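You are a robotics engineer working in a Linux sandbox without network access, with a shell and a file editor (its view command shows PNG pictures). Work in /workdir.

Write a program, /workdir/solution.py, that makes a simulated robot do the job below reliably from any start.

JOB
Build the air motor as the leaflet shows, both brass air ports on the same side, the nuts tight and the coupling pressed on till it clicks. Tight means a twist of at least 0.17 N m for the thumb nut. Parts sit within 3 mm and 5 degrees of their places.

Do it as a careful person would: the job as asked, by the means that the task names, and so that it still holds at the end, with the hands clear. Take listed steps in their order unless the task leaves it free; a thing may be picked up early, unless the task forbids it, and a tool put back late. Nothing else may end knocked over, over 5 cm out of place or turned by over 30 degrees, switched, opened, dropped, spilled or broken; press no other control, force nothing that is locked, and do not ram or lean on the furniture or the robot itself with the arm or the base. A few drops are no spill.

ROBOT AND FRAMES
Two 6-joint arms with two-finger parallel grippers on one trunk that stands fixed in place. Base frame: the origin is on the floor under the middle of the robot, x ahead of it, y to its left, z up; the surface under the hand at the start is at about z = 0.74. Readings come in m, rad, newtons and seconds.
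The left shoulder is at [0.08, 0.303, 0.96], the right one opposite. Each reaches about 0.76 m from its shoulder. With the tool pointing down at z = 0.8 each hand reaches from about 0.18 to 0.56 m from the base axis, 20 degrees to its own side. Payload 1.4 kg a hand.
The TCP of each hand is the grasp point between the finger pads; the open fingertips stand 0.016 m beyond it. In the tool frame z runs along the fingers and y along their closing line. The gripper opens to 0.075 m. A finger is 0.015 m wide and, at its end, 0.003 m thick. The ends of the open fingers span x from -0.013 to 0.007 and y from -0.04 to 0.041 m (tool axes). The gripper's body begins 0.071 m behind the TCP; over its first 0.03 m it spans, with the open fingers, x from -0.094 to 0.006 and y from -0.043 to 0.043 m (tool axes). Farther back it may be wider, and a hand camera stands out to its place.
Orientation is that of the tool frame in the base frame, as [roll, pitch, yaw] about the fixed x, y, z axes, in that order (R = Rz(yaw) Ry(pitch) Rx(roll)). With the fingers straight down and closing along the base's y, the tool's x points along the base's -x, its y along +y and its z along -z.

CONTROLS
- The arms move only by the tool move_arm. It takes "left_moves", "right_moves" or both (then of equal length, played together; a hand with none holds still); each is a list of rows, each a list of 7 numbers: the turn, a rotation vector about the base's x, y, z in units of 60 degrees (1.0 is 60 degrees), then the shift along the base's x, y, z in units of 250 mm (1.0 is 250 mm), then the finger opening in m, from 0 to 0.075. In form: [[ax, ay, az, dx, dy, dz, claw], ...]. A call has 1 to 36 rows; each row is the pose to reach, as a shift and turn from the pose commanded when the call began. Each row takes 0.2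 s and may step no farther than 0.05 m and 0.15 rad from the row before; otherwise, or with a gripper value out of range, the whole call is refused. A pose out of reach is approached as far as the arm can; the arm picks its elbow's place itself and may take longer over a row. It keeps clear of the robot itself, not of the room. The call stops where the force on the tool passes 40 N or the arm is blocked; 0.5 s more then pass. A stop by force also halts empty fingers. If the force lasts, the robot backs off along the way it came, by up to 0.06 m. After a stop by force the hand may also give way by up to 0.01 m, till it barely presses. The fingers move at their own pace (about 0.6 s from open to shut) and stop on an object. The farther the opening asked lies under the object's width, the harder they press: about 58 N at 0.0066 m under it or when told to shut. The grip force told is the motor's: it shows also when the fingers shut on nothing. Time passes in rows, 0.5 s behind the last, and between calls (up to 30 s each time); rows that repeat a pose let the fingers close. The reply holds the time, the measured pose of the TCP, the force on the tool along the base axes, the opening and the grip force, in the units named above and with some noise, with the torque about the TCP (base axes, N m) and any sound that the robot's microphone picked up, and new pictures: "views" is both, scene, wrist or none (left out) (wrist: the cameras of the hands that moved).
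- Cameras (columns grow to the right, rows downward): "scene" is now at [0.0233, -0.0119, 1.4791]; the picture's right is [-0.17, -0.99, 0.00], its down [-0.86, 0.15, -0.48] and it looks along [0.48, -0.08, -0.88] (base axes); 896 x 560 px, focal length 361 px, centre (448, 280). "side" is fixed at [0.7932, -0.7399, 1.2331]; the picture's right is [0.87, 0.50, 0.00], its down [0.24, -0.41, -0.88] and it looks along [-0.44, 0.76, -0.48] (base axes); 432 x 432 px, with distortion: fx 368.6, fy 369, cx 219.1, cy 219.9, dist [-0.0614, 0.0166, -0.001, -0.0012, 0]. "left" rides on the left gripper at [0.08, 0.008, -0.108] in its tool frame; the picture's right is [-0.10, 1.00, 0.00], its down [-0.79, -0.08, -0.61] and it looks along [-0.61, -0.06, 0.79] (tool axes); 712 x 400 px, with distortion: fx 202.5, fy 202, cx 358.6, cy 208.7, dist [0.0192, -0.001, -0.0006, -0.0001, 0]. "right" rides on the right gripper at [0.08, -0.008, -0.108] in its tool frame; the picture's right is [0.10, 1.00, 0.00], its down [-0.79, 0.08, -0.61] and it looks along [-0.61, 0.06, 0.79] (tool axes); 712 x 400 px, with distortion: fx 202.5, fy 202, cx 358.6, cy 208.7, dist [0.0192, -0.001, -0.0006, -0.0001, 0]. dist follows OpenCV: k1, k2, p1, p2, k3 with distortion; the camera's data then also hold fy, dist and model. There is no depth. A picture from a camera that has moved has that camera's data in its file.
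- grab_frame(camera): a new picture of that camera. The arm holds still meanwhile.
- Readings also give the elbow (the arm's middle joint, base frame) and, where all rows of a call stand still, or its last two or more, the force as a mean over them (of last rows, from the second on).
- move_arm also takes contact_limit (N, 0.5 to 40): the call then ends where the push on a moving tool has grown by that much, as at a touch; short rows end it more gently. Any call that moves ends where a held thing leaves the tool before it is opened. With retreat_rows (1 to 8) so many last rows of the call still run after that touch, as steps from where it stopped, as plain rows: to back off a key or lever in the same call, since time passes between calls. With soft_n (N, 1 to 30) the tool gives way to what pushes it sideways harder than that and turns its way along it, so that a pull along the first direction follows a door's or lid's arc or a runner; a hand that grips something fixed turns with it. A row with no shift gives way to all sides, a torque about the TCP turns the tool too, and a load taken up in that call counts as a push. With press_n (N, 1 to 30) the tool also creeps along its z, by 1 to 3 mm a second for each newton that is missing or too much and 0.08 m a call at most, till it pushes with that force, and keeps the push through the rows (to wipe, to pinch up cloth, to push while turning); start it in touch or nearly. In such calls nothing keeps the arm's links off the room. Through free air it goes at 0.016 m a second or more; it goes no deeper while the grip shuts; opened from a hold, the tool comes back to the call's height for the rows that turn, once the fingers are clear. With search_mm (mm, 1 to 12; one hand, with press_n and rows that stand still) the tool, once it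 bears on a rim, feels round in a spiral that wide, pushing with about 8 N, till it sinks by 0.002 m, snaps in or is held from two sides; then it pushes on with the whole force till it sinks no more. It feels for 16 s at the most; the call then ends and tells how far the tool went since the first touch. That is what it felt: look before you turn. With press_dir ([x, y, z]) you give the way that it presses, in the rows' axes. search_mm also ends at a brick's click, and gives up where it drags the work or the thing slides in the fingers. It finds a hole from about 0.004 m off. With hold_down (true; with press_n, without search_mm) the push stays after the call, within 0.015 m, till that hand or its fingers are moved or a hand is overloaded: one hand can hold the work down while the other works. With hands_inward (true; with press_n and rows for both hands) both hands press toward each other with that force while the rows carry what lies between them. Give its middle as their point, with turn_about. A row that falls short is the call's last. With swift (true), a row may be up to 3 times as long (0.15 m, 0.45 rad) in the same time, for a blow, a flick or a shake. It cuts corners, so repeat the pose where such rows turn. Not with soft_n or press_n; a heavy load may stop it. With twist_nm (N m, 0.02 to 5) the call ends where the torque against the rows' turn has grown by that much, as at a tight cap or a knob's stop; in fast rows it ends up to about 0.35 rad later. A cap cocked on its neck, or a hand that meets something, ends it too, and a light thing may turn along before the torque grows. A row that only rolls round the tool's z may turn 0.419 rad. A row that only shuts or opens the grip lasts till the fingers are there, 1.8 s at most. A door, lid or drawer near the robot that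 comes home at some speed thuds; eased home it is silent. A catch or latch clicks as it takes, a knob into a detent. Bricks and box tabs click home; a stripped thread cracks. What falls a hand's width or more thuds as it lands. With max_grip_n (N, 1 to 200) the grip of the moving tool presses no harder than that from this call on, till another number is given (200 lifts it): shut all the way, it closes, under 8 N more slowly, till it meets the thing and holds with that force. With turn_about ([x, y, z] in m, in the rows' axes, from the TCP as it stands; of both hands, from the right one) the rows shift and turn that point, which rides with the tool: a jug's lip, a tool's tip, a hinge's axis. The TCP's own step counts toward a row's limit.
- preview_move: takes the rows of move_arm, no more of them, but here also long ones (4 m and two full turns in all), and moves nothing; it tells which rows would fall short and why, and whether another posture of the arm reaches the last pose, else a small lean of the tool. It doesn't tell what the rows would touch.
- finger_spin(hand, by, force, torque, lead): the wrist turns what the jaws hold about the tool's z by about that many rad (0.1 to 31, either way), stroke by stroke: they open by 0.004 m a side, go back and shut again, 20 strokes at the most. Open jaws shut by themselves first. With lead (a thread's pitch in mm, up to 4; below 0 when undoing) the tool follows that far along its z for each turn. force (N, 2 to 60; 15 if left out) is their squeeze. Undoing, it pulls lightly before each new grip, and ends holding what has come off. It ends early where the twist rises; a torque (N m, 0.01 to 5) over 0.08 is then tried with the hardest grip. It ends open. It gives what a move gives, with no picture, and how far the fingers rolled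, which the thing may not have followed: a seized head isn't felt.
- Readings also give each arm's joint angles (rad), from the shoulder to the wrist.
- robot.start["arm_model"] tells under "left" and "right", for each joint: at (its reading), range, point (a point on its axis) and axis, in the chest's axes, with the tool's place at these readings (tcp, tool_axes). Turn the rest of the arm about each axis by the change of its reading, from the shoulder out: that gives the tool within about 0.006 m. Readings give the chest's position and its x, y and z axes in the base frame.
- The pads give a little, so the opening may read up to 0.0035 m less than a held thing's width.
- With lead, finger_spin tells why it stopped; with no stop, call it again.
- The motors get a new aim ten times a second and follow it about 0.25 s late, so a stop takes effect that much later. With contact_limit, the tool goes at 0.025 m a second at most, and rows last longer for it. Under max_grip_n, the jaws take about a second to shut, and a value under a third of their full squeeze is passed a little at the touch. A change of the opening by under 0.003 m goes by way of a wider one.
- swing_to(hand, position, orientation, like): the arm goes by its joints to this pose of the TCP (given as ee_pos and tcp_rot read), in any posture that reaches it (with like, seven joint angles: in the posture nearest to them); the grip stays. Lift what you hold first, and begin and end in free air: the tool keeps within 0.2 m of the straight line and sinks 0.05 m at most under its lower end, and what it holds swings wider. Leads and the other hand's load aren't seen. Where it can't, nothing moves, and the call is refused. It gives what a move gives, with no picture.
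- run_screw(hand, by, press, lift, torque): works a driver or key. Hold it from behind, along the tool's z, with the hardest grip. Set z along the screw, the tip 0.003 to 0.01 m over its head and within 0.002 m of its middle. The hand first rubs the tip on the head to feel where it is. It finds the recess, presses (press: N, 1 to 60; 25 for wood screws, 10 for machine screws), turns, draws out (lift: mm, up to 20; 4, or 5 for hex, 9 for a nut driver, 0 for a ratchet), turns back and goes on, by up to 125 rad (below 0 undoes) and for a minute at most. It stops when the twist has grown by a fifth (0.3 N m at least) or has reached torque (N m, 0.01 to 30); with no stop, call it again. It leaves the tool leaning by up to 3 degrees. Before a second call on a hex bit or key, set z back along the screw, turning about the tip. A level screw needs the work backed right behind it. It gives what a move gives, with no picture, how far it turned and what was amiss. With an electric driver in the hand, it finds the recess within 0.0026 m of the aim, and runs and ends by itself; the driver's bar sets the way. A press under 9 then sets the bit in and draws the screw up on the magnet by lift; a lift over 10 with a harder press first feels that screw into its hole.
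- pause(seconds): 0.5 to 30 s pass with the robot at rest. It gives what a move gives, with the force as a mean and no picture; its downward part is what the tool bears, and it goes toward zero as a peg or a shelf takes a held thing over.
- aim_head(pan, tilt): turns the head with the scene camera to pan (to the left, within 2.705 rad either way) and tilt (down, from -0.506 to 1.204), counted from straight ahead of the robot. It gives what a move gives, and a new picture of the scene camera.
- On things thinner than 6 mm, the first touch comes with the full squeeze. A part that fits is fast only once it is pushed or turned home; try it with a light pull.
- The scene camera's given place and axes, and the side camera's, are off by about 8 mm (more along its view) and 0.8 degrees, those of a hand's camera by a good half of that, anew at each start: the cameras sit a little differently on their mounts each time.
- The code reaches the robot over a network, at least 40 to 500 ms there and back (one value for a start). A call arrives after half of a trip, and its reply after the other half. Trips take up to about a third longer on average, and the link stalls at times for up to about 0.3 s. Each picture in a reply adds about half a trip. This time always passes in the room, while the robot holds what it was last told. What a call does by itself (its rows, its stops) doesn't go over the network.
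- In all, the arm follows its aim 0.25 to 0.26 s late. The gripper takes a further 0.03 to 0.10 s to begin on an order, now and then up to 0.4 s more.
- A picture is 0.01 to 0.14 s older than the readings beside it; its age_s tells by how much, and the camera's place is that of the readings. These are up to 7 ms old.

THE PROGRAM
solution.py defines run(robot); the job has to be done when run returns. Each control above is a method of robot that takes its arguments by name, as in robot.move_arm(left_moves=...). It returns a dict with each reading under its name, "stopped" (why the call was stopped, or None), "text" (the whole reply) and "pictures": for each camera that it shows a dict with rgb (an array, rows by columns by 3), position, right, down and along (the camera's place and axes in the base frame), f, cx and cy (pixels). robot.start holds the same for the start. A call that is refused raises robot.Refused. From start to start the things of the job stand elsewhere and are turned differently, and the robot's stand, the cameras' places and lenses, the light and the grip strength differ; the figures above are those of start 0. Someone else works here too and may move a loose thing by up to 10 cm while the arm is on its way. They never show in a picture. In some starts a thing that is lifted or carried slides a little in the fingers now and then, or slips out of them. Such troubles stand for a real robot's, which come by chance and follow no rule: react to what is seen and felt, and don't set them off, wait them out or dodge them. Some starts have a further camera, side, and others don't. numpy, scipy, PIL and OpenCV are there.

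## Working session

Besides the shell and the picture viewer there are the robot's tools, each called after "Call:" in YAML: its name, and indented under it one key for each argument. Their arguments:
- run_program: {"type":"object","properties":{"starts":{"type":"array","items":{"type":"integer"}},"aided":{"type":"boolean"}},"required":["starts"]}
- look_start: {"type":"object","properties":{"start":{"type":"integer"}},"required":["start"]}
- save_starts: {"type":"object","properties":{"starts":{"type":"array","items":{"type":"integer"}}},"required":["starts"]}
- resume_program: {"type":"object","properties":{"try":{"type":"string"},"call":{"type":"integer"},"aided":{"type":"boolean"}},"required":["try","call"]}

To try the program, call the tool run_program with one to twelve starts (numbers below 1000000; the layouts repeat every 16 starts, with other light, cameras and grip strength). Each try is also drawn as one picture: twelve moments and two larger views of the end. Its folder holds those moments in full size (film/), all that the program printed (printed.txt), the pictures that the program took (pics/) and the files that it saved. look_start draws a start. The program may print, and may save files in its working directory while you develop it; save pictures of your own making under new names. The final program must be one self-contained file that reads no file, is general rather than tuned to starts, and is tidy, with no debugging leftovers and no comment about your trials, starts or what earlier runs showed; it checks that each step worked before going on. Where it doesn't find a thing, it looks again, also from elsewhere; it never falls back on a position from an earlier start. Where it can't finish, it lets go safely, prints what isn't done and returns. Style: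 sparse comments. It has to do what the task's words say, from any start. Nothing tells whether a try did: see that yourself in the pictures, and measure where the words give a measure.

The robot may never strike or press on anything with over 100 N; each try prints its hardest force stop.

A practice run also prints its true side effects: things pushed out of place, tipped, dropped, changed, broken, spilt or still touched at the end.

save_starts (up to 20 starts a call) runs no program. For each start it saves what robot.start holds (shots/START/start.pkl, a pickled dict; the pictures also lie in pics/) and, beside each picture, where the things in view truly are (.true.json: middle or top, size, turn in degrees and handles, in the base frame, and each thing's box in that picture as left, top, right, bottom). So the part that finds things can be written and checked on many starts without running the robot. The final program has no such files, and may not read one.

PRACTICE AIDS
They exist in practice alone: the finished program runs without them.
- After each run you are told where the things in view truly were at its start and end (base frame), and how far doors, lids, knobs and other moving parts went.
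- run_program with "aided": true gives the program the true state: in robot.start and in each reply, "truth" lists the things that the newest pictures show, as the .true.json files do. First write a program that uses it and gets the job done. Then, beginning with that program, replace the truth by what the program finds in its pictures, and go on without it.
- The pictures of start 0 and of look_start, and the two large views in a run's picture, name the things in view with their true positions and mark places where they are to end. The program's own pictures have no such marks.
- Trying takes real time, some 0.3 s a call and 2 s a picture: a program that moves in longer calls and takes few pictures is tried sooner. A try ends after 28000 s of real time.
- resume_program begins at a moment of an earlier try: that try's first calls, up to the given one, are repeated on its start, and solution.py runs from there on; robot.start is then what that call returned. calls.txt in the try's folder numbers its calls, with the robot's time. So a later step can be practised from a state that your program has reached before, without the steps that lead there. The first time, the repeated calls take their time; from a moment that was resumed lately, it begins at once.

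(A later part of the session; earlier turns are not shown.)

```bash
cd /workdir; cat src/j_job.py
```

```text
# ---------------------------------------------------------------- the job

class Seat:
    """Where a kind of part belongs on another. Heights are over that place, in mm: the part first meets something at
    `entry`, is lowered by `stages`, and may be left under `enough`. It ends with the given play (mm, degrees)."""

    def __init__(self, kind, on, place, entry, stages, enough, play,
                 tilts=(-15, 30), turn=0.0, headings=AROUND, grips=None):
        self.kind, self.on, self.rel, self.play = kind, on, pose(rz(turn), np.array(place) * MM), spread(*play)
        self.entry, self.stages, self.enough = entry * MM, np.array(stages) * MM, enough * MM
        self.tilts, self.headings, self.grips, self.rise = tilts, headings, grips, self.entry - self.stages[-1] + 0.02
        self.thing = self.arm = self.hold = self.turn = None

    def pose(self):
        return self.on.pose() @ self.rel

    def targets(self):
        turns = np.arange(0, 2 * np.pi - 0.01, SHAPES[self.kind].period or 2 * np.pi)
        return spun([shifted(self.pose(), UP * self.stages[-1])], turns)

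    def over(self, height, offset=(0, 0), turn=0.0):
        """The tool's pose that holds the part at a height. The rotor keeps to the middle of the bore till it is low."""
        T = self.pose() @ self.turn @ pose(rz(turn), [*offset, height]) @ inv(self.thing.rel)
        return shifted(T, self.on.pose()[:3, 1] * 0.002 * ramp(height, 0.01, 0.013) * (self.kind == "rotor"))

    def height(self):
        return (inv(self.pose()) @ self.thing.pose())[2, 3]

    def filled(self):
        """Whether the part has got there and is out of the fingers."""
        return bool(self.thing) and self.thing is not self.arm.held \
            and norm((inv(self.pose()) @ self.thing.pose())[:2, 3]) < 0.006


PITCH, LEAD_IN, TIGHT = 1 * MM, 6 * MM, 0.44
ROLL_STIFFNESS = 7.0
TRIES = 6


class Job(Hands):
    # ------------------------------------------------------------ lowering a part into its seat

    def loose(self, kind):
        return min((t for t in self.scene.all(kind) if t not in self.built),
                   key=lambda t: (t.parent is self.world, t is not self.sought, norm(t.pose()[:2, 3] - [0.3, 0])))

    def see_both(self, arm):
        marks = self.landmarks(arm.held)
        if not set(self.see_held(arm, *marks, watch=self.base)) & set(marks):
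            self.sought = self.base
            raise Trouble("the motor is not where it was")

    def carry_to(self, seat):
        seat.thing = None
        plan = self.fetch(self.loose(seat.kind), seat.targets, seat.rise, seat.tilts, seat.headings, seat.grips)
        seat.thing, seat.arm, seat.hold = plan.thing, plan.arm, plan.target @ plan.hold
        seat.turn = pose(rz(heading(inv(seat.pose()) @ plan.target)))
        T = seat.over(seat.entry + 0.02)
        plan.arm.other.park()
        plan.arm.travel([T, *plan.arm.raised(T, self.motor_top() + 0.012)][-1])
        self.see_both(plan.arm)

    def line_up(self, seat):
        """Brings the part to rest just over the opening."""
        arm = seat.arm
        for _ in range(3):
            arm.line(seat.over(seat.entry + 0.016))
            arm.trim = -STICK * UP
            arm.sink(seat.over(seat.entry + 0.009), 0.8)
            arm.sink(seat.over(seat.entry + 0.005), 0.6)
            self.see_both(arm)
            if norm(arm.miss(seat.over(seat.entry + 0.005))) < 0.003:
                break
        arm.sink(seat.over(seat.entry + 0.003), 0.5)
        arm.sink(seat.over(seat.entry + 0.0015), 0.5)
        note("  lined up", mm(arm.miss(seat.over(seat.entry + 0.0015))), state(arm))

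    def wiggle(self, arm, at, radius, turn, push):
        """Pushes down while circling and twisting about at(offset, turn), which frees a part from a chamfer."""
        angles = np.arange(19) * np.pi / 3
        radii = radius * np.minimum(angles / (2 * np.pi), 1) * np.minimum((angles[-1] - angles) / 3, 1)
        poses = [at(r * rz(a)[:2, 0], turn * np.sin(a * 2 / 3)) for a, r in zip(angles, radii)]
        self.base.loosen(spread([0.7, 0.7, 0], [0, 0, 1]))
        arm.follow([shifted(T, arm.trim * [1, 1, 0]) for T in poses], push=push)

    def lower(self, seat, height):
        """Lets the part down to a height. Says whether it got there."""
        arm, near = seat.arm, height + min(0.002, 0.4 * (seat.enough - seat.stages[-1]))
        arm.sink(seat.over(height), step=0.003)
        note("  lower", seat.kind, mm(height), mm((inv(seat.pose()) @ seat.thing.pose())[:3, 3]), state(arm))
        for radius, goal in ((0.002, near), (0.004, max(near, seat.enough))):
            if seat.height() > goal:
                turn = (1.5 if seat.thing.shape.period else 6) * DEG
                self.wiggle(arm, lambda *way: seat.over(height, *way), radius, turn, 2)
                note("  wiggle", mm(radius), mm((inv(seat.pose()) @ seat.thing.pose())[:3, 3]), state(arm))
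        return seat.height() < height + 0.002

    def insert(self, seat):
        """Fetches a part and lowers it as far as it goes. It stays in the fingers."""
        self.carry_to(seat)
        for _ in range(3):
            self.line_up(seat)
            for height in seat.stages:
                if not self.lower(seat, height):
                    break
            if seat.height() < seat.enough:
                return
            seat.thing.loosen(spread([0.4, 0, 0.4], [0, 1.5, 0]), seat.arm.pose())
        raise Trouble("the %s does not go in" % seat.kind)

    def leave(self, seat):
        self.release(seat.arm, seat.arm.grip.narrow)
        self.lift(seat.arm, 0.03)

    def assume(self, seat, height=0.0):
        """Takes it that the part is at a height over its seat."""
        seat.thing.reset(seat.on, seat.rel @ pose(None, UP * height), seat.play)
        if seat.thing not in self.built:
            self.built.append(seat.thing)

    def inspect(self, arm, seat, height=0.0):
        """How far the part stands over that height, as a hand's camera sees it; infinite if it is not there."""
        thing, cocks = seat.thing, seat.kind == "bearing"
        if not arm or norm(arm.pose()[:3, 3] - seat.pose()[:3, 3]) > 0.16:
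            arm = self.peek(seat.pose()[:3, 3], 0 if arm else 40 * DEG)
        self.assume(seat, height)
        self.base.loosen(spread([0.7, 0.7, 0], [0, 0, 0.7]))
        thing.loosen(spread([0.2, 0.2, 4], [6, 6, 0] if cocks else [1.5, 1.5, 0]))
        found = arm.look(thing, *self.landmarks(thing), watch=self.base)
        rel = inv(seat.pose()) @ thing.pose()
        note("INSPECT", thing.name, thing in found, show(rel))
        return rel[2, 3] - height + cocks * thing.shape.radius * np.sin(lean(rel)) if thing in found else np.inf

    def confirm(self, seat, most, height=0.0):
        """Makes sure that a part that was left is down in its seat. If not, it counts as loose again."""
        if self.inspect(seat.arm, seat, height) > most and self.inspect(None, seat, height) > most:
            self.sought, seat.thing = seat.thing, seat.thing if seat.kind == "bearing" else None
            self.built.remove(self.sought)
            self.sought.attach(self.world)
            raise Trouble("the %s is not in its seat" % seat.kind)
        self.assume(seat, height)

    def press(self, seat, axes, top, opening, force, radius=0.0):
        """Pushes with the fingertips toward the height top over a seat. Says whether they got there."""
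        arm = seat.arm

        def goal(height, offset=(0, 0)):
            return pose(axes, apply(seat.pose(), [*offset, top + height]) - 0.016 * axes[:, 2])

        self.assume(seat)
        if norm(arm.miss(goal(0.022))[:2]) > 0.02:
            arm.other.park()
            arm.travel(arm.raised(goal(0), self.motor_top() + 0.025)[-1], opening)
        arm.line(goal(0.022), opening)
        arm.look(*self.landmarks(seat.thing), watch=self.base)
        arm.trim = -STICK * UP
        arm.sink(goal(0.014), 0.8)
        with suppress(Stopped):
            arm.sink(goal(0), step=0.004)
            arm.sink(goal(0), push=force, step=0.008)
            if radius:
                self.wiggle(arm, lambda offset, _: goal(0, offset), radius, 0, force)
        down = arm.miss(goal(0))[2] > -0.0025
        note("  press", mm(arm.miss(goal(0))), state(arm))
        arm.relax()
        self.lift(arm, 0.03)
        return down

    # ------------------------------------------------------------ the steps

    def choose_site(self):
        """The motor is built where both hands reach it, its ports facing away, so that each can work at one stud."""
        def cost(spot):
            return 8 * norm(spot[:2] - [0.34, 0]) + sum(1 + 9 * ("rack" in t.name) for t in self.in_the_way(spot))

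        spots = np.array(block((0.32, 0.34, 0.36), np.linspace(-0.04, 0.04, 5), [TABLE]))
        self.site = pose(rz(np.pi / 2), min(spots, key=cost))

    def in_the_way(self, spot):
        return [t for t in self.scene.things if not t.rides_on(self.base)
                and norm(apply(t.pose(), t.shape.skin)[:, :2] - spot[:2]).min() < 0.05 + 0.5 * t.shape.height]

    def place_base(self, play=1.0):
        d, tall = twist(self.site, self.base.pose()), any(t.name == "nut" for t in self.built)
        if norm(d[:3]) > 0.03 * play or norm(d[3:]) > 20 * DEG * play:
            for spot in np.linspace(self.site[:3, 3], self.base.pose()[:3, 3], 4 if tall else 1):
                for thing in self.in_the_way(spot):
                    if "rack" not in thing.name:
                        self.set_aside(thing)
            if tall:
                self.slide_motor()
            else:
                self.set_down(self.fetch(self.base, lambda: [self.site], 0.025))
        if not self.built and self.face_port(self.base):
            raise Trouble("the port of the base is on the other side")
        self.built = self.built or [self.base]

    def slide_motor(self):
        """With nuts on it the motor is too tall to be lifted by its base, so it is slid back if that can be done."""
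        base, start = self.base, self.base.pose()
        plan = plan_carry(self.scene, self.arms, base, [self.site], 0.025, (-15, 64), [FLANKS])
        if not plan:
            return
        arm = plan.arm
        note("SLIDE", arm.side, show(start), show(start @ plan.hold))
        self.come_to(plan)
        self.close_on(arm, base, FLANKS)
        hold = inv(base.pose()) @ arm.pose()
        try:
            arm.follow([blend(start, self.site, t) @ hold for t in np.linspace(0, 1, 12)[1:]], step=0.01)
        finally:
            T = arm.pose() @ inv(hold)
            base.rel = pose(rz(heading(T)), [*T[:2, 3], TABLE])
            base.loosen(spread([3, 3, 0], [0, 0, 4]))
        arm.relax()
        arm.fingers(FLANKS.wide)
        self.lift(arm)
        arm.look(*self.landmarks(base), watch=base)
        self.clear_hands()

    def fit_part(self, seat):
        if not seat.filled():
            self.insert(seat)
            with suppress(Stopped):
                seat.arm.sink(seat.over(0), push=seat.arm.load + 3)
            note("  home", mm(seat.height()), state(seat.arm))
            self.leave(seat)
        self.confirm(seat, 0.003)

    def fit_bearing(self, seat):
        if not seat.filled():
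            self.insert(seat)
            self.leave(seat)
        for force, radius in ((6, 0), (14, 0.0015), (20, 0.0025)):
            down = self.press(seat, tool_axes(heading(seat.hold) + np.pi), 0.008, 0.016, force, radius)
            seat.arm.fingers(0.04)
            if down and self.inspect(seat.arm, seat) < 0.0035:
                return self.assume(seat)
        self.confirm(seat, 0.003)

    @staticmethod
    def turn_for(rotor, slot):
        """The turn of the rotor that brings a slot to the wide side of the bore."""
        return wrap((slot + 1) * np.pi / 2 - heading(rotor.rel))

    def turn_rotor(self, rotor, slot, offset=0.0):
        by = self.turn_for(rotor, slot) + offset
        if abs(by) < 8 * DEG:
            return
        plan = plan_carry(self.scene, self.arms, rotor, [rotor.pose() @ pose(rz(by))], 0.02, (0, 0), [SHAFT], sweep=by)
        if not plan:
            raise Trouble("no hand can turn the rotor")
        arm = plan.arm
        note("TURN", by / DEG, arm.side)
        self.come_to(plan)
        self.close_on(arm, rotor, SHAFT)
        hold, start = inv(rotor.pose()) @ arm.pose(), arm.pose()
        try:
            arm.follow([rotor.pose() @ pose(rz(a)) @ hold for a in np.linspace(0, by, 2 + int(abs(by) / 0.13))[1:]])
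        finally:
            rotor.turn(rz(heading(arm.pose()) - heading(start)))
            rotor.loosen(spread([0.2, 0.2, 0.1], [0.3, 0.3, 3]))
            self.base.loosen(spread([0.5, 0.5, 0], [0, 0, 0.7]))
        arm.relax()
        arm.fingers(SHAFT.wide)
        self.lift(arm)
        arm.look(rotor, *self.landmarks(rotor), watch=self.base)
        note("  rotor", show(rotor.rel))

    def fit_vane(self, seat, slot):
        rotor = seat.on

        def cost(offset):
            total, by, vane = 2 * offset ** 2, self.turn_for(rotor, slot) + offset, self.loose("vane")
            for a in (by - 5 * DEG, by + 5 * DEG):
                targets = [rotor.pose() @ pose(rz(a)) @ inv(rotor.pose()) @ T for T in seat.targets()]
                plan = total < np.inf and plan_carry(self.scene, self.arms, vane, targets, seat.rise, seat.tilts)
                total += plan.cost / 2 if plan else np.inf
            return total + 0.3 * (abs(by) > 8 * DEG)

        if not seat.filled():
            self.turn_rotor(rotor, slot, min(np.array([0, 20, -20, 35, -35, 48, -48]) * DEG, key=cost))
            self.insert(seat)
            self.leave(seat)
        if self.inspect(seat.arm, seat) > 0.005:
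            self.press(seat, seat.hold[:3, :3], 0.042, 0.001, 3)
            self.confirm(seat, 0.005)
        self.assume(seat)

    def start_nut(self, seat):
        if not seat.filled():
            self.insert(seat)
            seat.arm.sink(seat.over(LEAD_IN), push=2)
            self.leave(seat)
        self.confirm(seat, 0.003, LEAD_IN)

    def nut_on(self, seat):
        return seat.thing, self.left if seat.pose()[1, 3] > self.base.pose()[1, 3] else self.right

    @staticmethod
    def on_nut(nut, yaw):
        return unturned(nut.pose()) @ NUT.tool(yaw, 0)

    def roll(self, arm, nut, to, lead=0.0, **options):
        """Turns the hand round the nut's axis to a heading. Returns the reply and how far it went clockwise."""
        out = np.arctan2(*arm.outward(nut.pose())[1::-1])

        def now():
            return out + wrap(heading(arm.pose()) + np.pi - out)

        start = now()
        steps = np.linspace(start, to, 2 + int(abs(to - start) / 0.135))[1:]
        poses = [shifted(self.on_nut(nut, a), UP * lead * (a - start) / (2 * np.pi)) for a in steps]
        return arm.follow(poses, **options), start - now()

    def grip_nut(self, arm, nut, yaw):
        self.roll(arm, nut, yaw)
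        self.base.loosen(spread([0.7, 0.7, 0], [0, 0, 2]))
        # A hand that holds the motor may hide the nut, but then it also keeps it in its place.
        held = norm(arm.other.miss(nut.pose())) < 0.1
        if nut not in arm.look(nut, *self.landmarks(nut), watch=self.base) and not held:
            raise Trouble("the nut is not to be seen")
        arm.line(self.on_nut(nut, yaw))
        self.close_on(arm, nut, NUT)

    @staticmethod
    def free_nut(arm):
        arm.relax()
        arm.fingers(NUT.wide)

    def stroke(self, arm, nut, first, last, twist_nm):
        """One turn of the nut by the fingers. Says whether the twist rose."""
        self.grip_nut(arm, nut, first)
        reply, turned = self.roll(arm, nut, last, PITCH, push=5, twist_nm=twist_nm)
        nut.rel = shifted(nut.rel, -UP * PITCH * turned / (2 * np.pi))
        nut.loosen(spread([0, 0, 0.1], 0))
        note("  stroke", round(turned / DEG), "height", mm(nut.rel[2, 3] - 0.07), state(arm))
        self.free_nut(arm)
        return bool(reply["stopped"])

    def reach_nut(self, arm, nut, yaw, alone):
        self.come_to(Plan(0, arm, nut, NUT, inv(nut.pose()) @ self.on_nut(nut, yaw), None), alone)

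    def run_nut_down(self, seat):
        """Spins a nut till it is about a turn from the plate."""
        nut, arm = self.nut_on(seat)
        out = np.arctan2(*arm.outward(nut.pose())[1::-1])

        def span():
            ends = []
            for sign in (1, -1):
                ways = out + sign * np.arange(0, 125, 5) * DEG
                ends.append(ways[max(0, np.argmin([arm.reach(self.on_nut(nut, a)) > 0.09 for a in ways] + [0]) - 1)])
            return ends

        self.reach_nut(arm, nut, out, True)
        for _ in range(30):
            first, last = span()
            spare = (nut.rel[2, 3] - 0.07 - 0.6 * MM) / PITCH * 2 * np.pi
            if spare < 0.6 or self.stroke(arm, nut, first, max(last, first - spare), 0.28):
                return self.clear_hands()
        raise Trouble("the nut does not run down")

    def hold_motor(self, arm):
        def way():
            return plan_carry(self.scene, [arm], self.base, [self.base.pose()], 0.025, (59, 61), [FLANKS])

        if not way() and norm(self.loose("coupling").pose()[:2, 3] - self.base.pose()[:2, 3]) < 0.3:
            self.set_aside(self.loose("coupling"))
        plan = way()
        if not plan:
            raise Trouble("no hand can hold the motor")
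        note("HOLD", show(self.base.pose() @ plan.hold))
        self.come_to(plan)
        self.close_on(arm, self.base, FLANKS)
        arm.relax()
        self.base.loosen(spread([1.5, 1.5, 0], [0, 0, 2]))
        arm.look(*self.landmarks(self.base), watch=self.base)

    def tighten(self, seat):
        """One hand holds the motor by its flanks while the other turns the nut home."""
        nut, arm = self.nut_on(seat)
        self.hold_motor(arm.other)
        middle = wrap(heading(arm.other.pose()) + np.pi / 2, np.pi) + np.sign(SHOULDER[arm.side][1]) * 33 * DEG
        first, last = middle + 29 * DEG, middle - 29 * DEG
        self.reach_nut(arm, nut, middle, False)
        for _ in range(30):
            if self.stroke(arm, nut, first, last, 0.28) and self.pull_tight(arm, nut, first, last):
                break
        else:
            raise Trouble("the nut does not get tight")
        self.roll(arm, nut, middle)
        seated = self.inspect(arm, seat) < 0.0025
        self.clear_hands()
        if not seated:
            raise Trouble("the nut jams above the plate")

    def pull_tight(self, arm, nut, first, last):
        """Winds up the soft wrist by the angle that the wanted twist takes, till the nut follows no more."""
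        self.grip_nut(arm, nut, first)
        twists, angle = [], TIGHT / ROLL_STIFFNESS + 0.9 * DEG
        while len(twists) < 30 and wrap(heading(arm.pose()) + np.pi - last) > 0:
            before = heading(arm.pose())
            reply = arm.follow([self.on_nut(nut, before + np.pi - angle)], hold=4)
            twists.append(reply[arm.side + "_torque"][2])
            note("  tight %.1f %.2f" % (heading(arm.pose()) / DEG, twists[-1]), "holder", reply[arm.other.side + "_torque"][2], "lag %.2f" % (rotvec(arm.command[:3, :3] @ arm.tool.reading[:3, :3].T)[2] / DEG))
            if len(twists) > 2 and (np.mean(twists[-2:]) > TIGHT or max(twists[-3:]) < 0.55 * TIGHT):
                break
            if twists[-1] < TIGHT and wrap(before - heading(arm.pose())) < 0.5 * DEG:
                angle = min(angle + 0.3 * DEG, 6.5 * DEG)
        self.free_nut(arm)
        return np.mean(twists[-2:]) > 0.9 * TIGHT

    def fit_coupling(self, seat):
        self.insert(seat)
        arm, clicked = seat.arm, False
        for push in np.arange(4, 32, 3):
            with suppress(Stopped):
                arm.sink(seat.over(max(0, seat.height() - 0.002)), push=push, step=0.01)
            note("  push", push, mm(seat.height()), state(arm))
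            if clicked:
                break
            clicked = "snap" in arm.reply["text"] or "click" in arm.reply["text"]
        here = arm.pose()
        with suppress(Stopped):
            for share in (0.6, 0.3, 0):
                arm.follow([here], push=share * push, hold=0)
        if not clicked and seat.height() > 0.001:
            raise Trouble("the coupling did not click")
        self.release(arm, arm.grip.narrow)
        self.assume(seat)

    def steps(self):
        """The steps of the leaflet, each as its name, a method and the arguments."""
        base, rotor = self.base, self.scene.all("rotor")[0]
        yield "placing the base", self.place_base
        yield "the lower bearing", self.fit_bearing, Seat(
            "bearing", base, [0, 0, 8], 8, (3.5,), 6.6, ([0.15, 0.15, 0.1], 0.2),
            tilts=(-15, 38), headings=(0, np.pi), grips=[Grip(5.3, 26)])
        yield "the cylinder", self.fit_part, Seat(
            "cylinder", base, [0, 0, 16], 66, (60, 48, 36, 24, 12, 4, 0), 5, ([0.4, 0.4, 0.1], [0.1, 0.1, 0.7]))
        yield "the rotor", self.fit_part, Seat(
            "rotor", base, [0, 0, 7.3], 39.5, (33, 22, 13, 10, 4, 0), 5, ([0.4, 0.4, 0.2], [0.3, 0.3, 2]),
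            tilts=(-15, 45), turn=np.pi / 2)
        for slot in range(4):
            a = -slot * np.pi / 2
            yield "vane %d" % (slot + 1), self.fit_vane, Seat(
                "vane", rotor, rz(a) @ [15, 0, 8.7], 39.5, (33.5, 26, 20), 28, ([1.2, 0.2, 0.3], [0.5, 1.5, 2]),
                tilts=(30, 65), turn=a), slot
        for slot in (4, 5):
            yield "turning the vanes in", self.turn_rotor, rotor, slot
        yield "the end plate", self.fit_part, Seat(
            "plate", base, [0, 0, 56], 28.5, (25, 20, 12, 4, 0), 5, ([0.5, 0.5, 0.1], [0.1, 0.1, 0.9]))
        yield "the upper bearing", self.fit_bearing, Seat(
            "bearing", base, [0, 0, 62], 22.5, (17, 9.5), 16, ([0.5, 0.5, 0.1], 0.2), tilts=(-15, 45))
        nuts = [Seat("nut", base, [x, 0, 70], 12, (6.5,), 9.5, ([0.15, 0.15, 0.3], 0.1), tilts=(-15, 45))
                for x in STUDS]
        stages = {"starting": self.start_nut, "running down": self.run_nut_down, "tightening": self.tighten}
        for name, step in stages.items():
            for number, seat in enumerate(nuts):
                yield "%s nut %d" % (name, number + 1), step, seat
        yield "the coupling", self.fit_coupling, Seat(
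            "coupling", base, [0, 0, 72], 12.5, (8,), 10.5, ([0.5, 0.5, 0.3], 0.5), tilts=(0, 10))

    def prepare(self):
        for number in range(2):
            with suppress(Trouble):
                self.survey(number)
                break
        else:
            self.survey(2)
        self.choose_site()

    def attempt(self, step, *arguments):
        """Does a step. After a failure the bench is looked over, and the step is tried in another way."""
        for number in range(TRIES):
            try:
                if number:
                    self.clear_hands(GRIPS if number % 2 else ["vane"])
                    self.take_stock()
                self.place_base(0.6 if number > 1 else 1.0)
                step(*arguments)
                break
            except Exception as trouble:
                note("TROUBLE", repr(trouble), "" if isinstance(trouble, Trouble) else traceback.format_exc())
                if number == TRIES - 1:
                    raise
                for arm in self.arms:
                    arm.failures.append(arm.pose())
        self.left.failures, self.right.failures, self.sought = [], [], None
```

```bash
cd /workdir; cat dev/replay.py; (time python3 dev/replay.py 050_start223) > /tmp/rp223.txt 2>&1; tail -120 /tmp/rp223.txt | cut -c1-240
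```

```text
# replays the pictures of a clean run through src/: python3 dev/replay.py 040_start212 [last picture]
exec(open('/workdir/dev/fake.py').read().split("def upgrade")[0])
import glob
RUN='/workdir/runs/'+sys.argv[1]; LAST=int(sys.argv[2]) if len(sys.argv)>2 else 9999; OUT=RUN+'/rp'; os.makedirs(OUT,exist_ok=True)
START=pickle.load(open('/workdir/shots/%s/start.pkl'%RUN.split('start')[-1],'rb'))
PICS=[p[:-4] for p in sorted(glob.glob(RUN+'/pics/*.png'),key=lambda p:int(os.path.basename(p).split('_')[0])) if not os.path.basename(p).startswith('000')]
MOUNT={s:inv(read_pose(START,s))@told_pose(START['pictures'][s]) for s in SHOULDER}
class End(BaseException): pass
N=0
def note(*w):
    print('%4d'%N,*w,flush=True)
    if w[0]=='TROUBLE': save(job,OUT+'/tr%d.pkl'%N)
def nextpic(cam):
    global N
    while 1:
        if not PICS: raise End('no more pictures')
        p=PICS.pop(0); N=int(os.path.basename(p).split('_')[0])
        if N>LAST: raise End('last')
        if p.endswith(cam): break
        note('DIVERGED: skipped',os.path.basename(p),'wanted',cam)
    d=json.load(open(p+'.json')); d['rgb']=cv2.imread(p+'.png')[...,::-1].copy(); return d
R=Spy(); R.start=START; R.r={k:v for k,v in START.items() if k.startswith(('left_','right_'))}
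Spy.aim_head=lambda s,**kw:{'pictures':{'scene':nextpic('scene')}}
def view(arm):
    d=nextpic(arm.side); T=told_pose(d)@inv(MOUNT[arm.side]); r=dict(R.r)
    r[arm.side+'_ee_pos']=T[:3,3]; r[arm.side+'_tcp_rot']=Rotation.from_matrix(T[:3,:3]).as_euler('xyz'); arm.tool.read(r)
    return View(d,arm.camera)
Arm.view=view
_co=Hands.close_on
def close_on(s,arm,thing,grip): s.robot.width=grip.width-0.001; s.holding=s.holding or grip is FLANKS; _co(arm,thing,grip)
Hands.close_on=close_on
_fit=Scene.fit
def spyfit(s,view,wanted=(),extra=3):
    save((s,view,wanted,dict(extra=extra)),OUT+'/v%04d.pkl'%N)
    before=view.camera.pose(); rel={t:inv(before)@t.pose() for t in wanted}; found=_fit(s,view,wanted,extra); after=view.camera.pose()
    outs=[Outline(view,t,s.things+s.tools) for t in dict.fromkeys([*found,*wanted])]
    note('  look',getattr(view.camera.parent,'side','head')[0],' '.join('%s%s %.2f/%.2f/%.0f'%(t.name[:4],'*'*(t in wanted),m.share,m.tint,m.surprise) for t,m in found.items()),'MISS' if set(wanted)-set(found) else '',*[t.name for t in wanted if t not in found],
         *['| d%s %s at %s'%(t.name[:3],f6(twist(rel[t],inv(after)@t.pose())),mm(t.pose()[:3,3])) for t in wanted[:1]])
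    cv2.imwrite(OUT+'/o%04d.jpg'%N,draw(view,[(o,o.rel) for o in outs if len(o.P)]),[1,90])
    return found
Scene.fit=spyfit
job=Job(R); R.job=job; job.holding=False
try:
    job.prepare(); job.done=0; job.todo=list(job.steps()); save(job,OUT+'/ck%d.pkl'%N)
    for name,*step in job.todo: note('STEP',name); job.attempt(*step); job.done+=1; save(job,OUT+'/ck%d.pkl'%N)
except End as e: print('END',e)
   3   look h cyli* 0.90/0.69/1 plat* 0.90/0.83/0 bear* 0.78/0.36/0 bear* 0.75/0.51/0 base* 0.88/0.75/0 nut* 0.75/0.67/0 coup* 0.88/0.40/0 roto* 0.78/0.44/1 nut* 0.83/0.61/0 vane* 0.85/0.48/0 bear* 0.87/0.63/0  | dcyl [-6.3, -6.9, -15.3, 0.
   3   look l cyli 0.95/0.85/2 plat 0.89/0.89/1 base 0.91/0.42/1 nut 0.92/0.71/0 nut 0.90/0.59/0 coup 0.90/0.59/1 roto 0.78/0.35/2 
   3   look r plat 0.93/0.88/1 base 0.89/0.41/1 nut 0.92/0.70/1 coup 0.83/0.60/0 bear 0.90/0.38/1 vane 0.67/0.17/1 vane 0.93/0.28/1 
   6   look l cyli* 0.92/0.70/1 plat 0.89/0.94/1 base 0.91/0.36/1 roto 0.90/0.30/2 coup 0.90/0.64/0 nut 0.89/0.67/0  | dcyl [0.8, 0.7, -0.8, 0.2, 0.2, 0.0] at [389.1, 280.8, 739.9]
  10   look r base 0.83/0.53/7 nut* 0.89/0.86/0 vane 0.94/0.75/2  | dnut [-2.0, 3.0, 0.3, 1.0, -0.1, 0.1] at [600.3, -141.3, 740.0]
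  12   look r base 0.86/0.51/3 coup 0.90/0.64/1 nut 0.91/0.78/0 vane* 0.68/0.20/8 roto 0.85/0.24/1 bear 0.91/0.43/1  | dvan [-0.5, 2.1, 0.7, 0.2, -0.2, -0.2] at [516.9, -115.5, 740.0]
  12   look r vane* 0.87/0.75/0 vane* 0.95/0.65/0 vane* 0.97/0.62/0 vane* 0.92/0.61/0  | dvan [-0.0, -0.0, 0.0, -0.2, -0.0, -0.1] at [516.6, -175.5, 745.9]
  15   look r plat 0.90/0.77/1 cyli 0.92/0.85/1 nut* 0.88/0.82/0 base 0.87/0.45/0 nut 0.92/0.71/0 roto 0.89/0.14/0  | dnut [1.4, 1.2, 0.9, 0.1, -0.1, 0.0] at [379.3, -83.5, 740.0]
  20   look l base* 0.81/0.70/2 nut 0.90/0.87/0 plat 0.78/0.91/1 vane 0.65/0.08/1 vane 0.88/0.71/0 vane 0.91/0.66/0  | dbas [1.7, 1.6, 1.5, -0.2, -0.2, 0.2] at [501.3, 44.2, 739.9]
  23   look l base 0.91/0.47/1 coup 0.84/0.60/0 nut 0.88/0.79/0 bear* 0.89/0.37/0  | dbea [-0.3, -0.2, -0.1, -0.0, 0.0, -0.1] at [524.5, 295.7, 740.0]
  25   look l base 0.91/0.40/1 nut 0.88/0.76/0 coup 0.86/0.36/0 bear 0.94/0.56/0 vane 0.95/0.68/0 
  25   rests [523.8, 240.6, 766.0] yaw -0.0 lean 0.0 0.74/0.97
  25   look l bear* 0.74/0.48/0  | dbea [0.5, 0.1, -0.4, 0.3, 1.0, -0.0] at [524.2, 240.7, 765.6]
  25   bearing [524.2, 240.7, 765.6] yaw 0.0 lean 1.1
  28   look l base 0.91/0.42/0 coup 0.78/0.45/0 bear 0.89/0.25/0 nut 0.92/0.81/0 
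  28   rests [529.7, 309.3, 756.0] yaw 0.0 lean 0.0 0.49/0.70 [526.1, 305.3, 761.0] yaw -0.8 lean 27.0 0.74/0.97
  30   look l roto 0.89/0.26/1 bear 0.86/0.17/1 
  30   rests [529.8, 309.3, 756.0] yaw -0.0 lean 0.0 0.53/0.67 [526.3, 305.3, 761.0] yaw -0.8 lean 27.0 0.84/1.02
  30   look l bear* 0.84/0.37/1  | dbea [1.1, 0.6, 0.7, -0.1, 1.8, 0.0] at [527.1, 305.3, 761.3]
  30   bearing [527.1, 305.3, 761.3] yaw -1.6 lean 27.4
  33 STEP placing the base
  33 PICK plate right 0.49 [374.1, -14.5, 758.5] yaw -48.8 lean 179.9 [340.0, -200.0, 758.5] yaw -150.0 lean 180.0
  36   look r plat* 0.69/0.70/2 base 0.86/0.38/3 nut 0.82/0.89/0 coup 0.88/0.63/2  | dpla [-1.5, 0.3, 1.3, -0.5, -0.3, 0.1] at [374.3, -14.5, 740.0]
  39   look r plat* 0.65/0.58/0 base 0.82/0.42/3 nut 0.80/0.90/0 coup 0.90/0.64/1  | dpla [-0.3, -0.2, 0.1, -0.0, -0.0, -0.0] at [374.4, -14.5, 740.0]
  44   look r plat* 0.61/0.52/1 nut 0.81/0.91/1 coup 0.88/0.64/0 base 0.79/0.38/2  | dpla [-0.2, 0.0, 0.2, -0.0, -0.0, -0.0] at [374.5, -14.5, 740.0]
  44   at grip [0.2, 0.3, -0.2]
  44   closed plate 0.053
  48   look r plat* 0.68/0.60/1 base 0.84/0.43/2 coup 0.91/0.63/1 nut 0.87/0.89/0  | dpla [-0.2, 0.1, -0.3, 0.2, 0.3, 0.4] at [374.1, -15.9, 762.3]
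  51   look r plat* 0.72/0.63/1 cyli 0.93/0.88/1 roto 0.87/0.22/0  | dpla [0.0, -0.0, -0.1, -0.1, -0.1, -0.0] at [341.4, -198.8, 765.8]
  54   look r plat* 0.71/0.60/1 cyli 0.90/0.88/0  | dpla [0.0, -0.0, -0.1, -0.1, -0.1, -0.0] at [341.2, -199.1, 746.8]
  54   set down [2.6, 0.9, 4.6] 
  62   look r plat* 0.75/0.77/11 cyli 0.93/0.88/4  | dpla [4.7, -2.6, 1.1, -0.3, -0.1, 0.4] at [340.5, -198.6, 740.0]
  62 PICK base left 0.66 [500.6, 43.9, 761.1] yaw 145.8 lean 170.0 [339.6, -0.7, 761.1] yaw -123.0 lean 170.0
  66   look l plat 0.87/0.93/2 base* 0.81/0.72/1 nut 0.92/0.84/0 nut 0.91/0.72/0  | dbas [1.1, 1.3, 0.3, -0.0, -0.1, 0.1] at [501.1, 43.5, 739.9]
  69   look l base* 0.78/0.49/1 nut 0.89/0.88/0 plat 0.91/0.94/0  | dbas [-0.1, -0.2, -0.2, -0.0, -0.0, -0.0] at [501.1, 43.4, 739.9]
  74   look l base* 0.80/0.43/2 nut 0.90/0.88/1 plat 0.92/0.93/0  | dbas [0.1, 0.1, 0.4, -0.0, -0.1, -0.0] at [501.0, 43.4, 739.9]
  74   at grip [-0.0, -0.0, 0.1]
  74   closed base 0.053
  78   look l nut 0.92/0.88/1 base* 0.81/0.39/1 plat 0.92/0.94/0 vane 0.69/0.10/0  | dbas [0.4, -0.4, 0.2, -0.6, -0.1, 0.1] at [499.5, 44.9, 764.1]
  88 DIVERGED: skipped 088_scene wanted left
  90   look l  MISS base | dbas [0.0, 0.0, 0.0, 0.0, 0.0, 0.0] at [339.2, -3.3, 872.4]
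  93   look l  MISS base | dbas [0.0, 0.0, 0.0, 0.0, 0.0, 0.0] at [339.3, -3.3, 872.4]
  95 DIVERGED: skipped 095_scene wanted left
  97   look l  MISS base | dbas [0.0, 0.0, 0.0, 0.0, 0.0, 0.0] at [337.7, -2.0, 875.1]
  99   look l  MISS base | dbas [0.0, 0.0, 0.0, 0.0, 0.0, 0.0] at [337.7, -2.0, 875.1]
  99   set down [4.3, -6.2, 10.8] 
 102 DIVERGED: skipped 102_scene wanted left
 104   MOVED base base [-8.2, -13.8, 1.6, -0.3, 0.3, -19.8] 1.19 > 0.45
 104   look l base* 0.81/0.76/11 nut 0.90/0.77/1 plat 0.84/0.56/0 vane 0.83/0.13/1  | dbas [-8.4, -13.8, 0.9, -0.2, 0.1, -19.8] at [348.8, -2.4, 740.0]
 104 STEP the lower bearing
 104 PICK bearing left 1.60 [524.2, 240.0, 787.3] yaw -165.0 lean 180.0 [348.8, -2.4, 772.8] yaw 70.1 lean 180.0
 106   look l base 0.81/0.76/1 nut 0.90/0.76/0 MISS bearing | dbea [0.3, 0.5, 0.6, -0.0, -0.1, 0.1] at [524.2, 240.0, 766.0]
 109 DIVERGED: skipped 109_scene wanted left
 111   look l base 0.82/0.76/1 nut 0.88/0.77/0 MISS bearing | dbea [0.1, 0.7, 0.4, -0.1, -0.0, 0.1] at [524.3, 240.0, 766.0]
 111 TROUBLE Trouble('the bearing is not where it was') 
 113 DIVERGED: skipped 113_left wanted scene
 116   look h cyli* 0.90/0.68/0 plat* 0.82/0.86/0 bear* 0.75/0.50/0 base* 0.88/0.74/1 bear* 0.77/0.35/0 nut* 0.76/0.69/0 coup* 0.88/0.40/0 roto* 0.78/0.43/0 nut* 0.79/0.58/0 vane 0.80/0.45/0 bear 0.88/0.63/0 vane* 0.87/0.27/0 vane* 0.86/0.0
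 118   look l base 0.81/0.75/1 nut 0.89/0.79/0 vane 0.79/0.12/1 
 118   rests [524.2, 240.0, 766.0] yaw -0.0 lean 0.0 0.00/0.00
 120   look l base 0.80/0.76/0 nut 0.88/0.78/0 vane 0.78/0.12/1 
 120   rests [524.2, 240.0, 766.0] yaw -0.0 lean 0.0 0.00/0.00
END no more pictures

real	0m15.977s
user	0m21.964s
sys	0m0.344s
```

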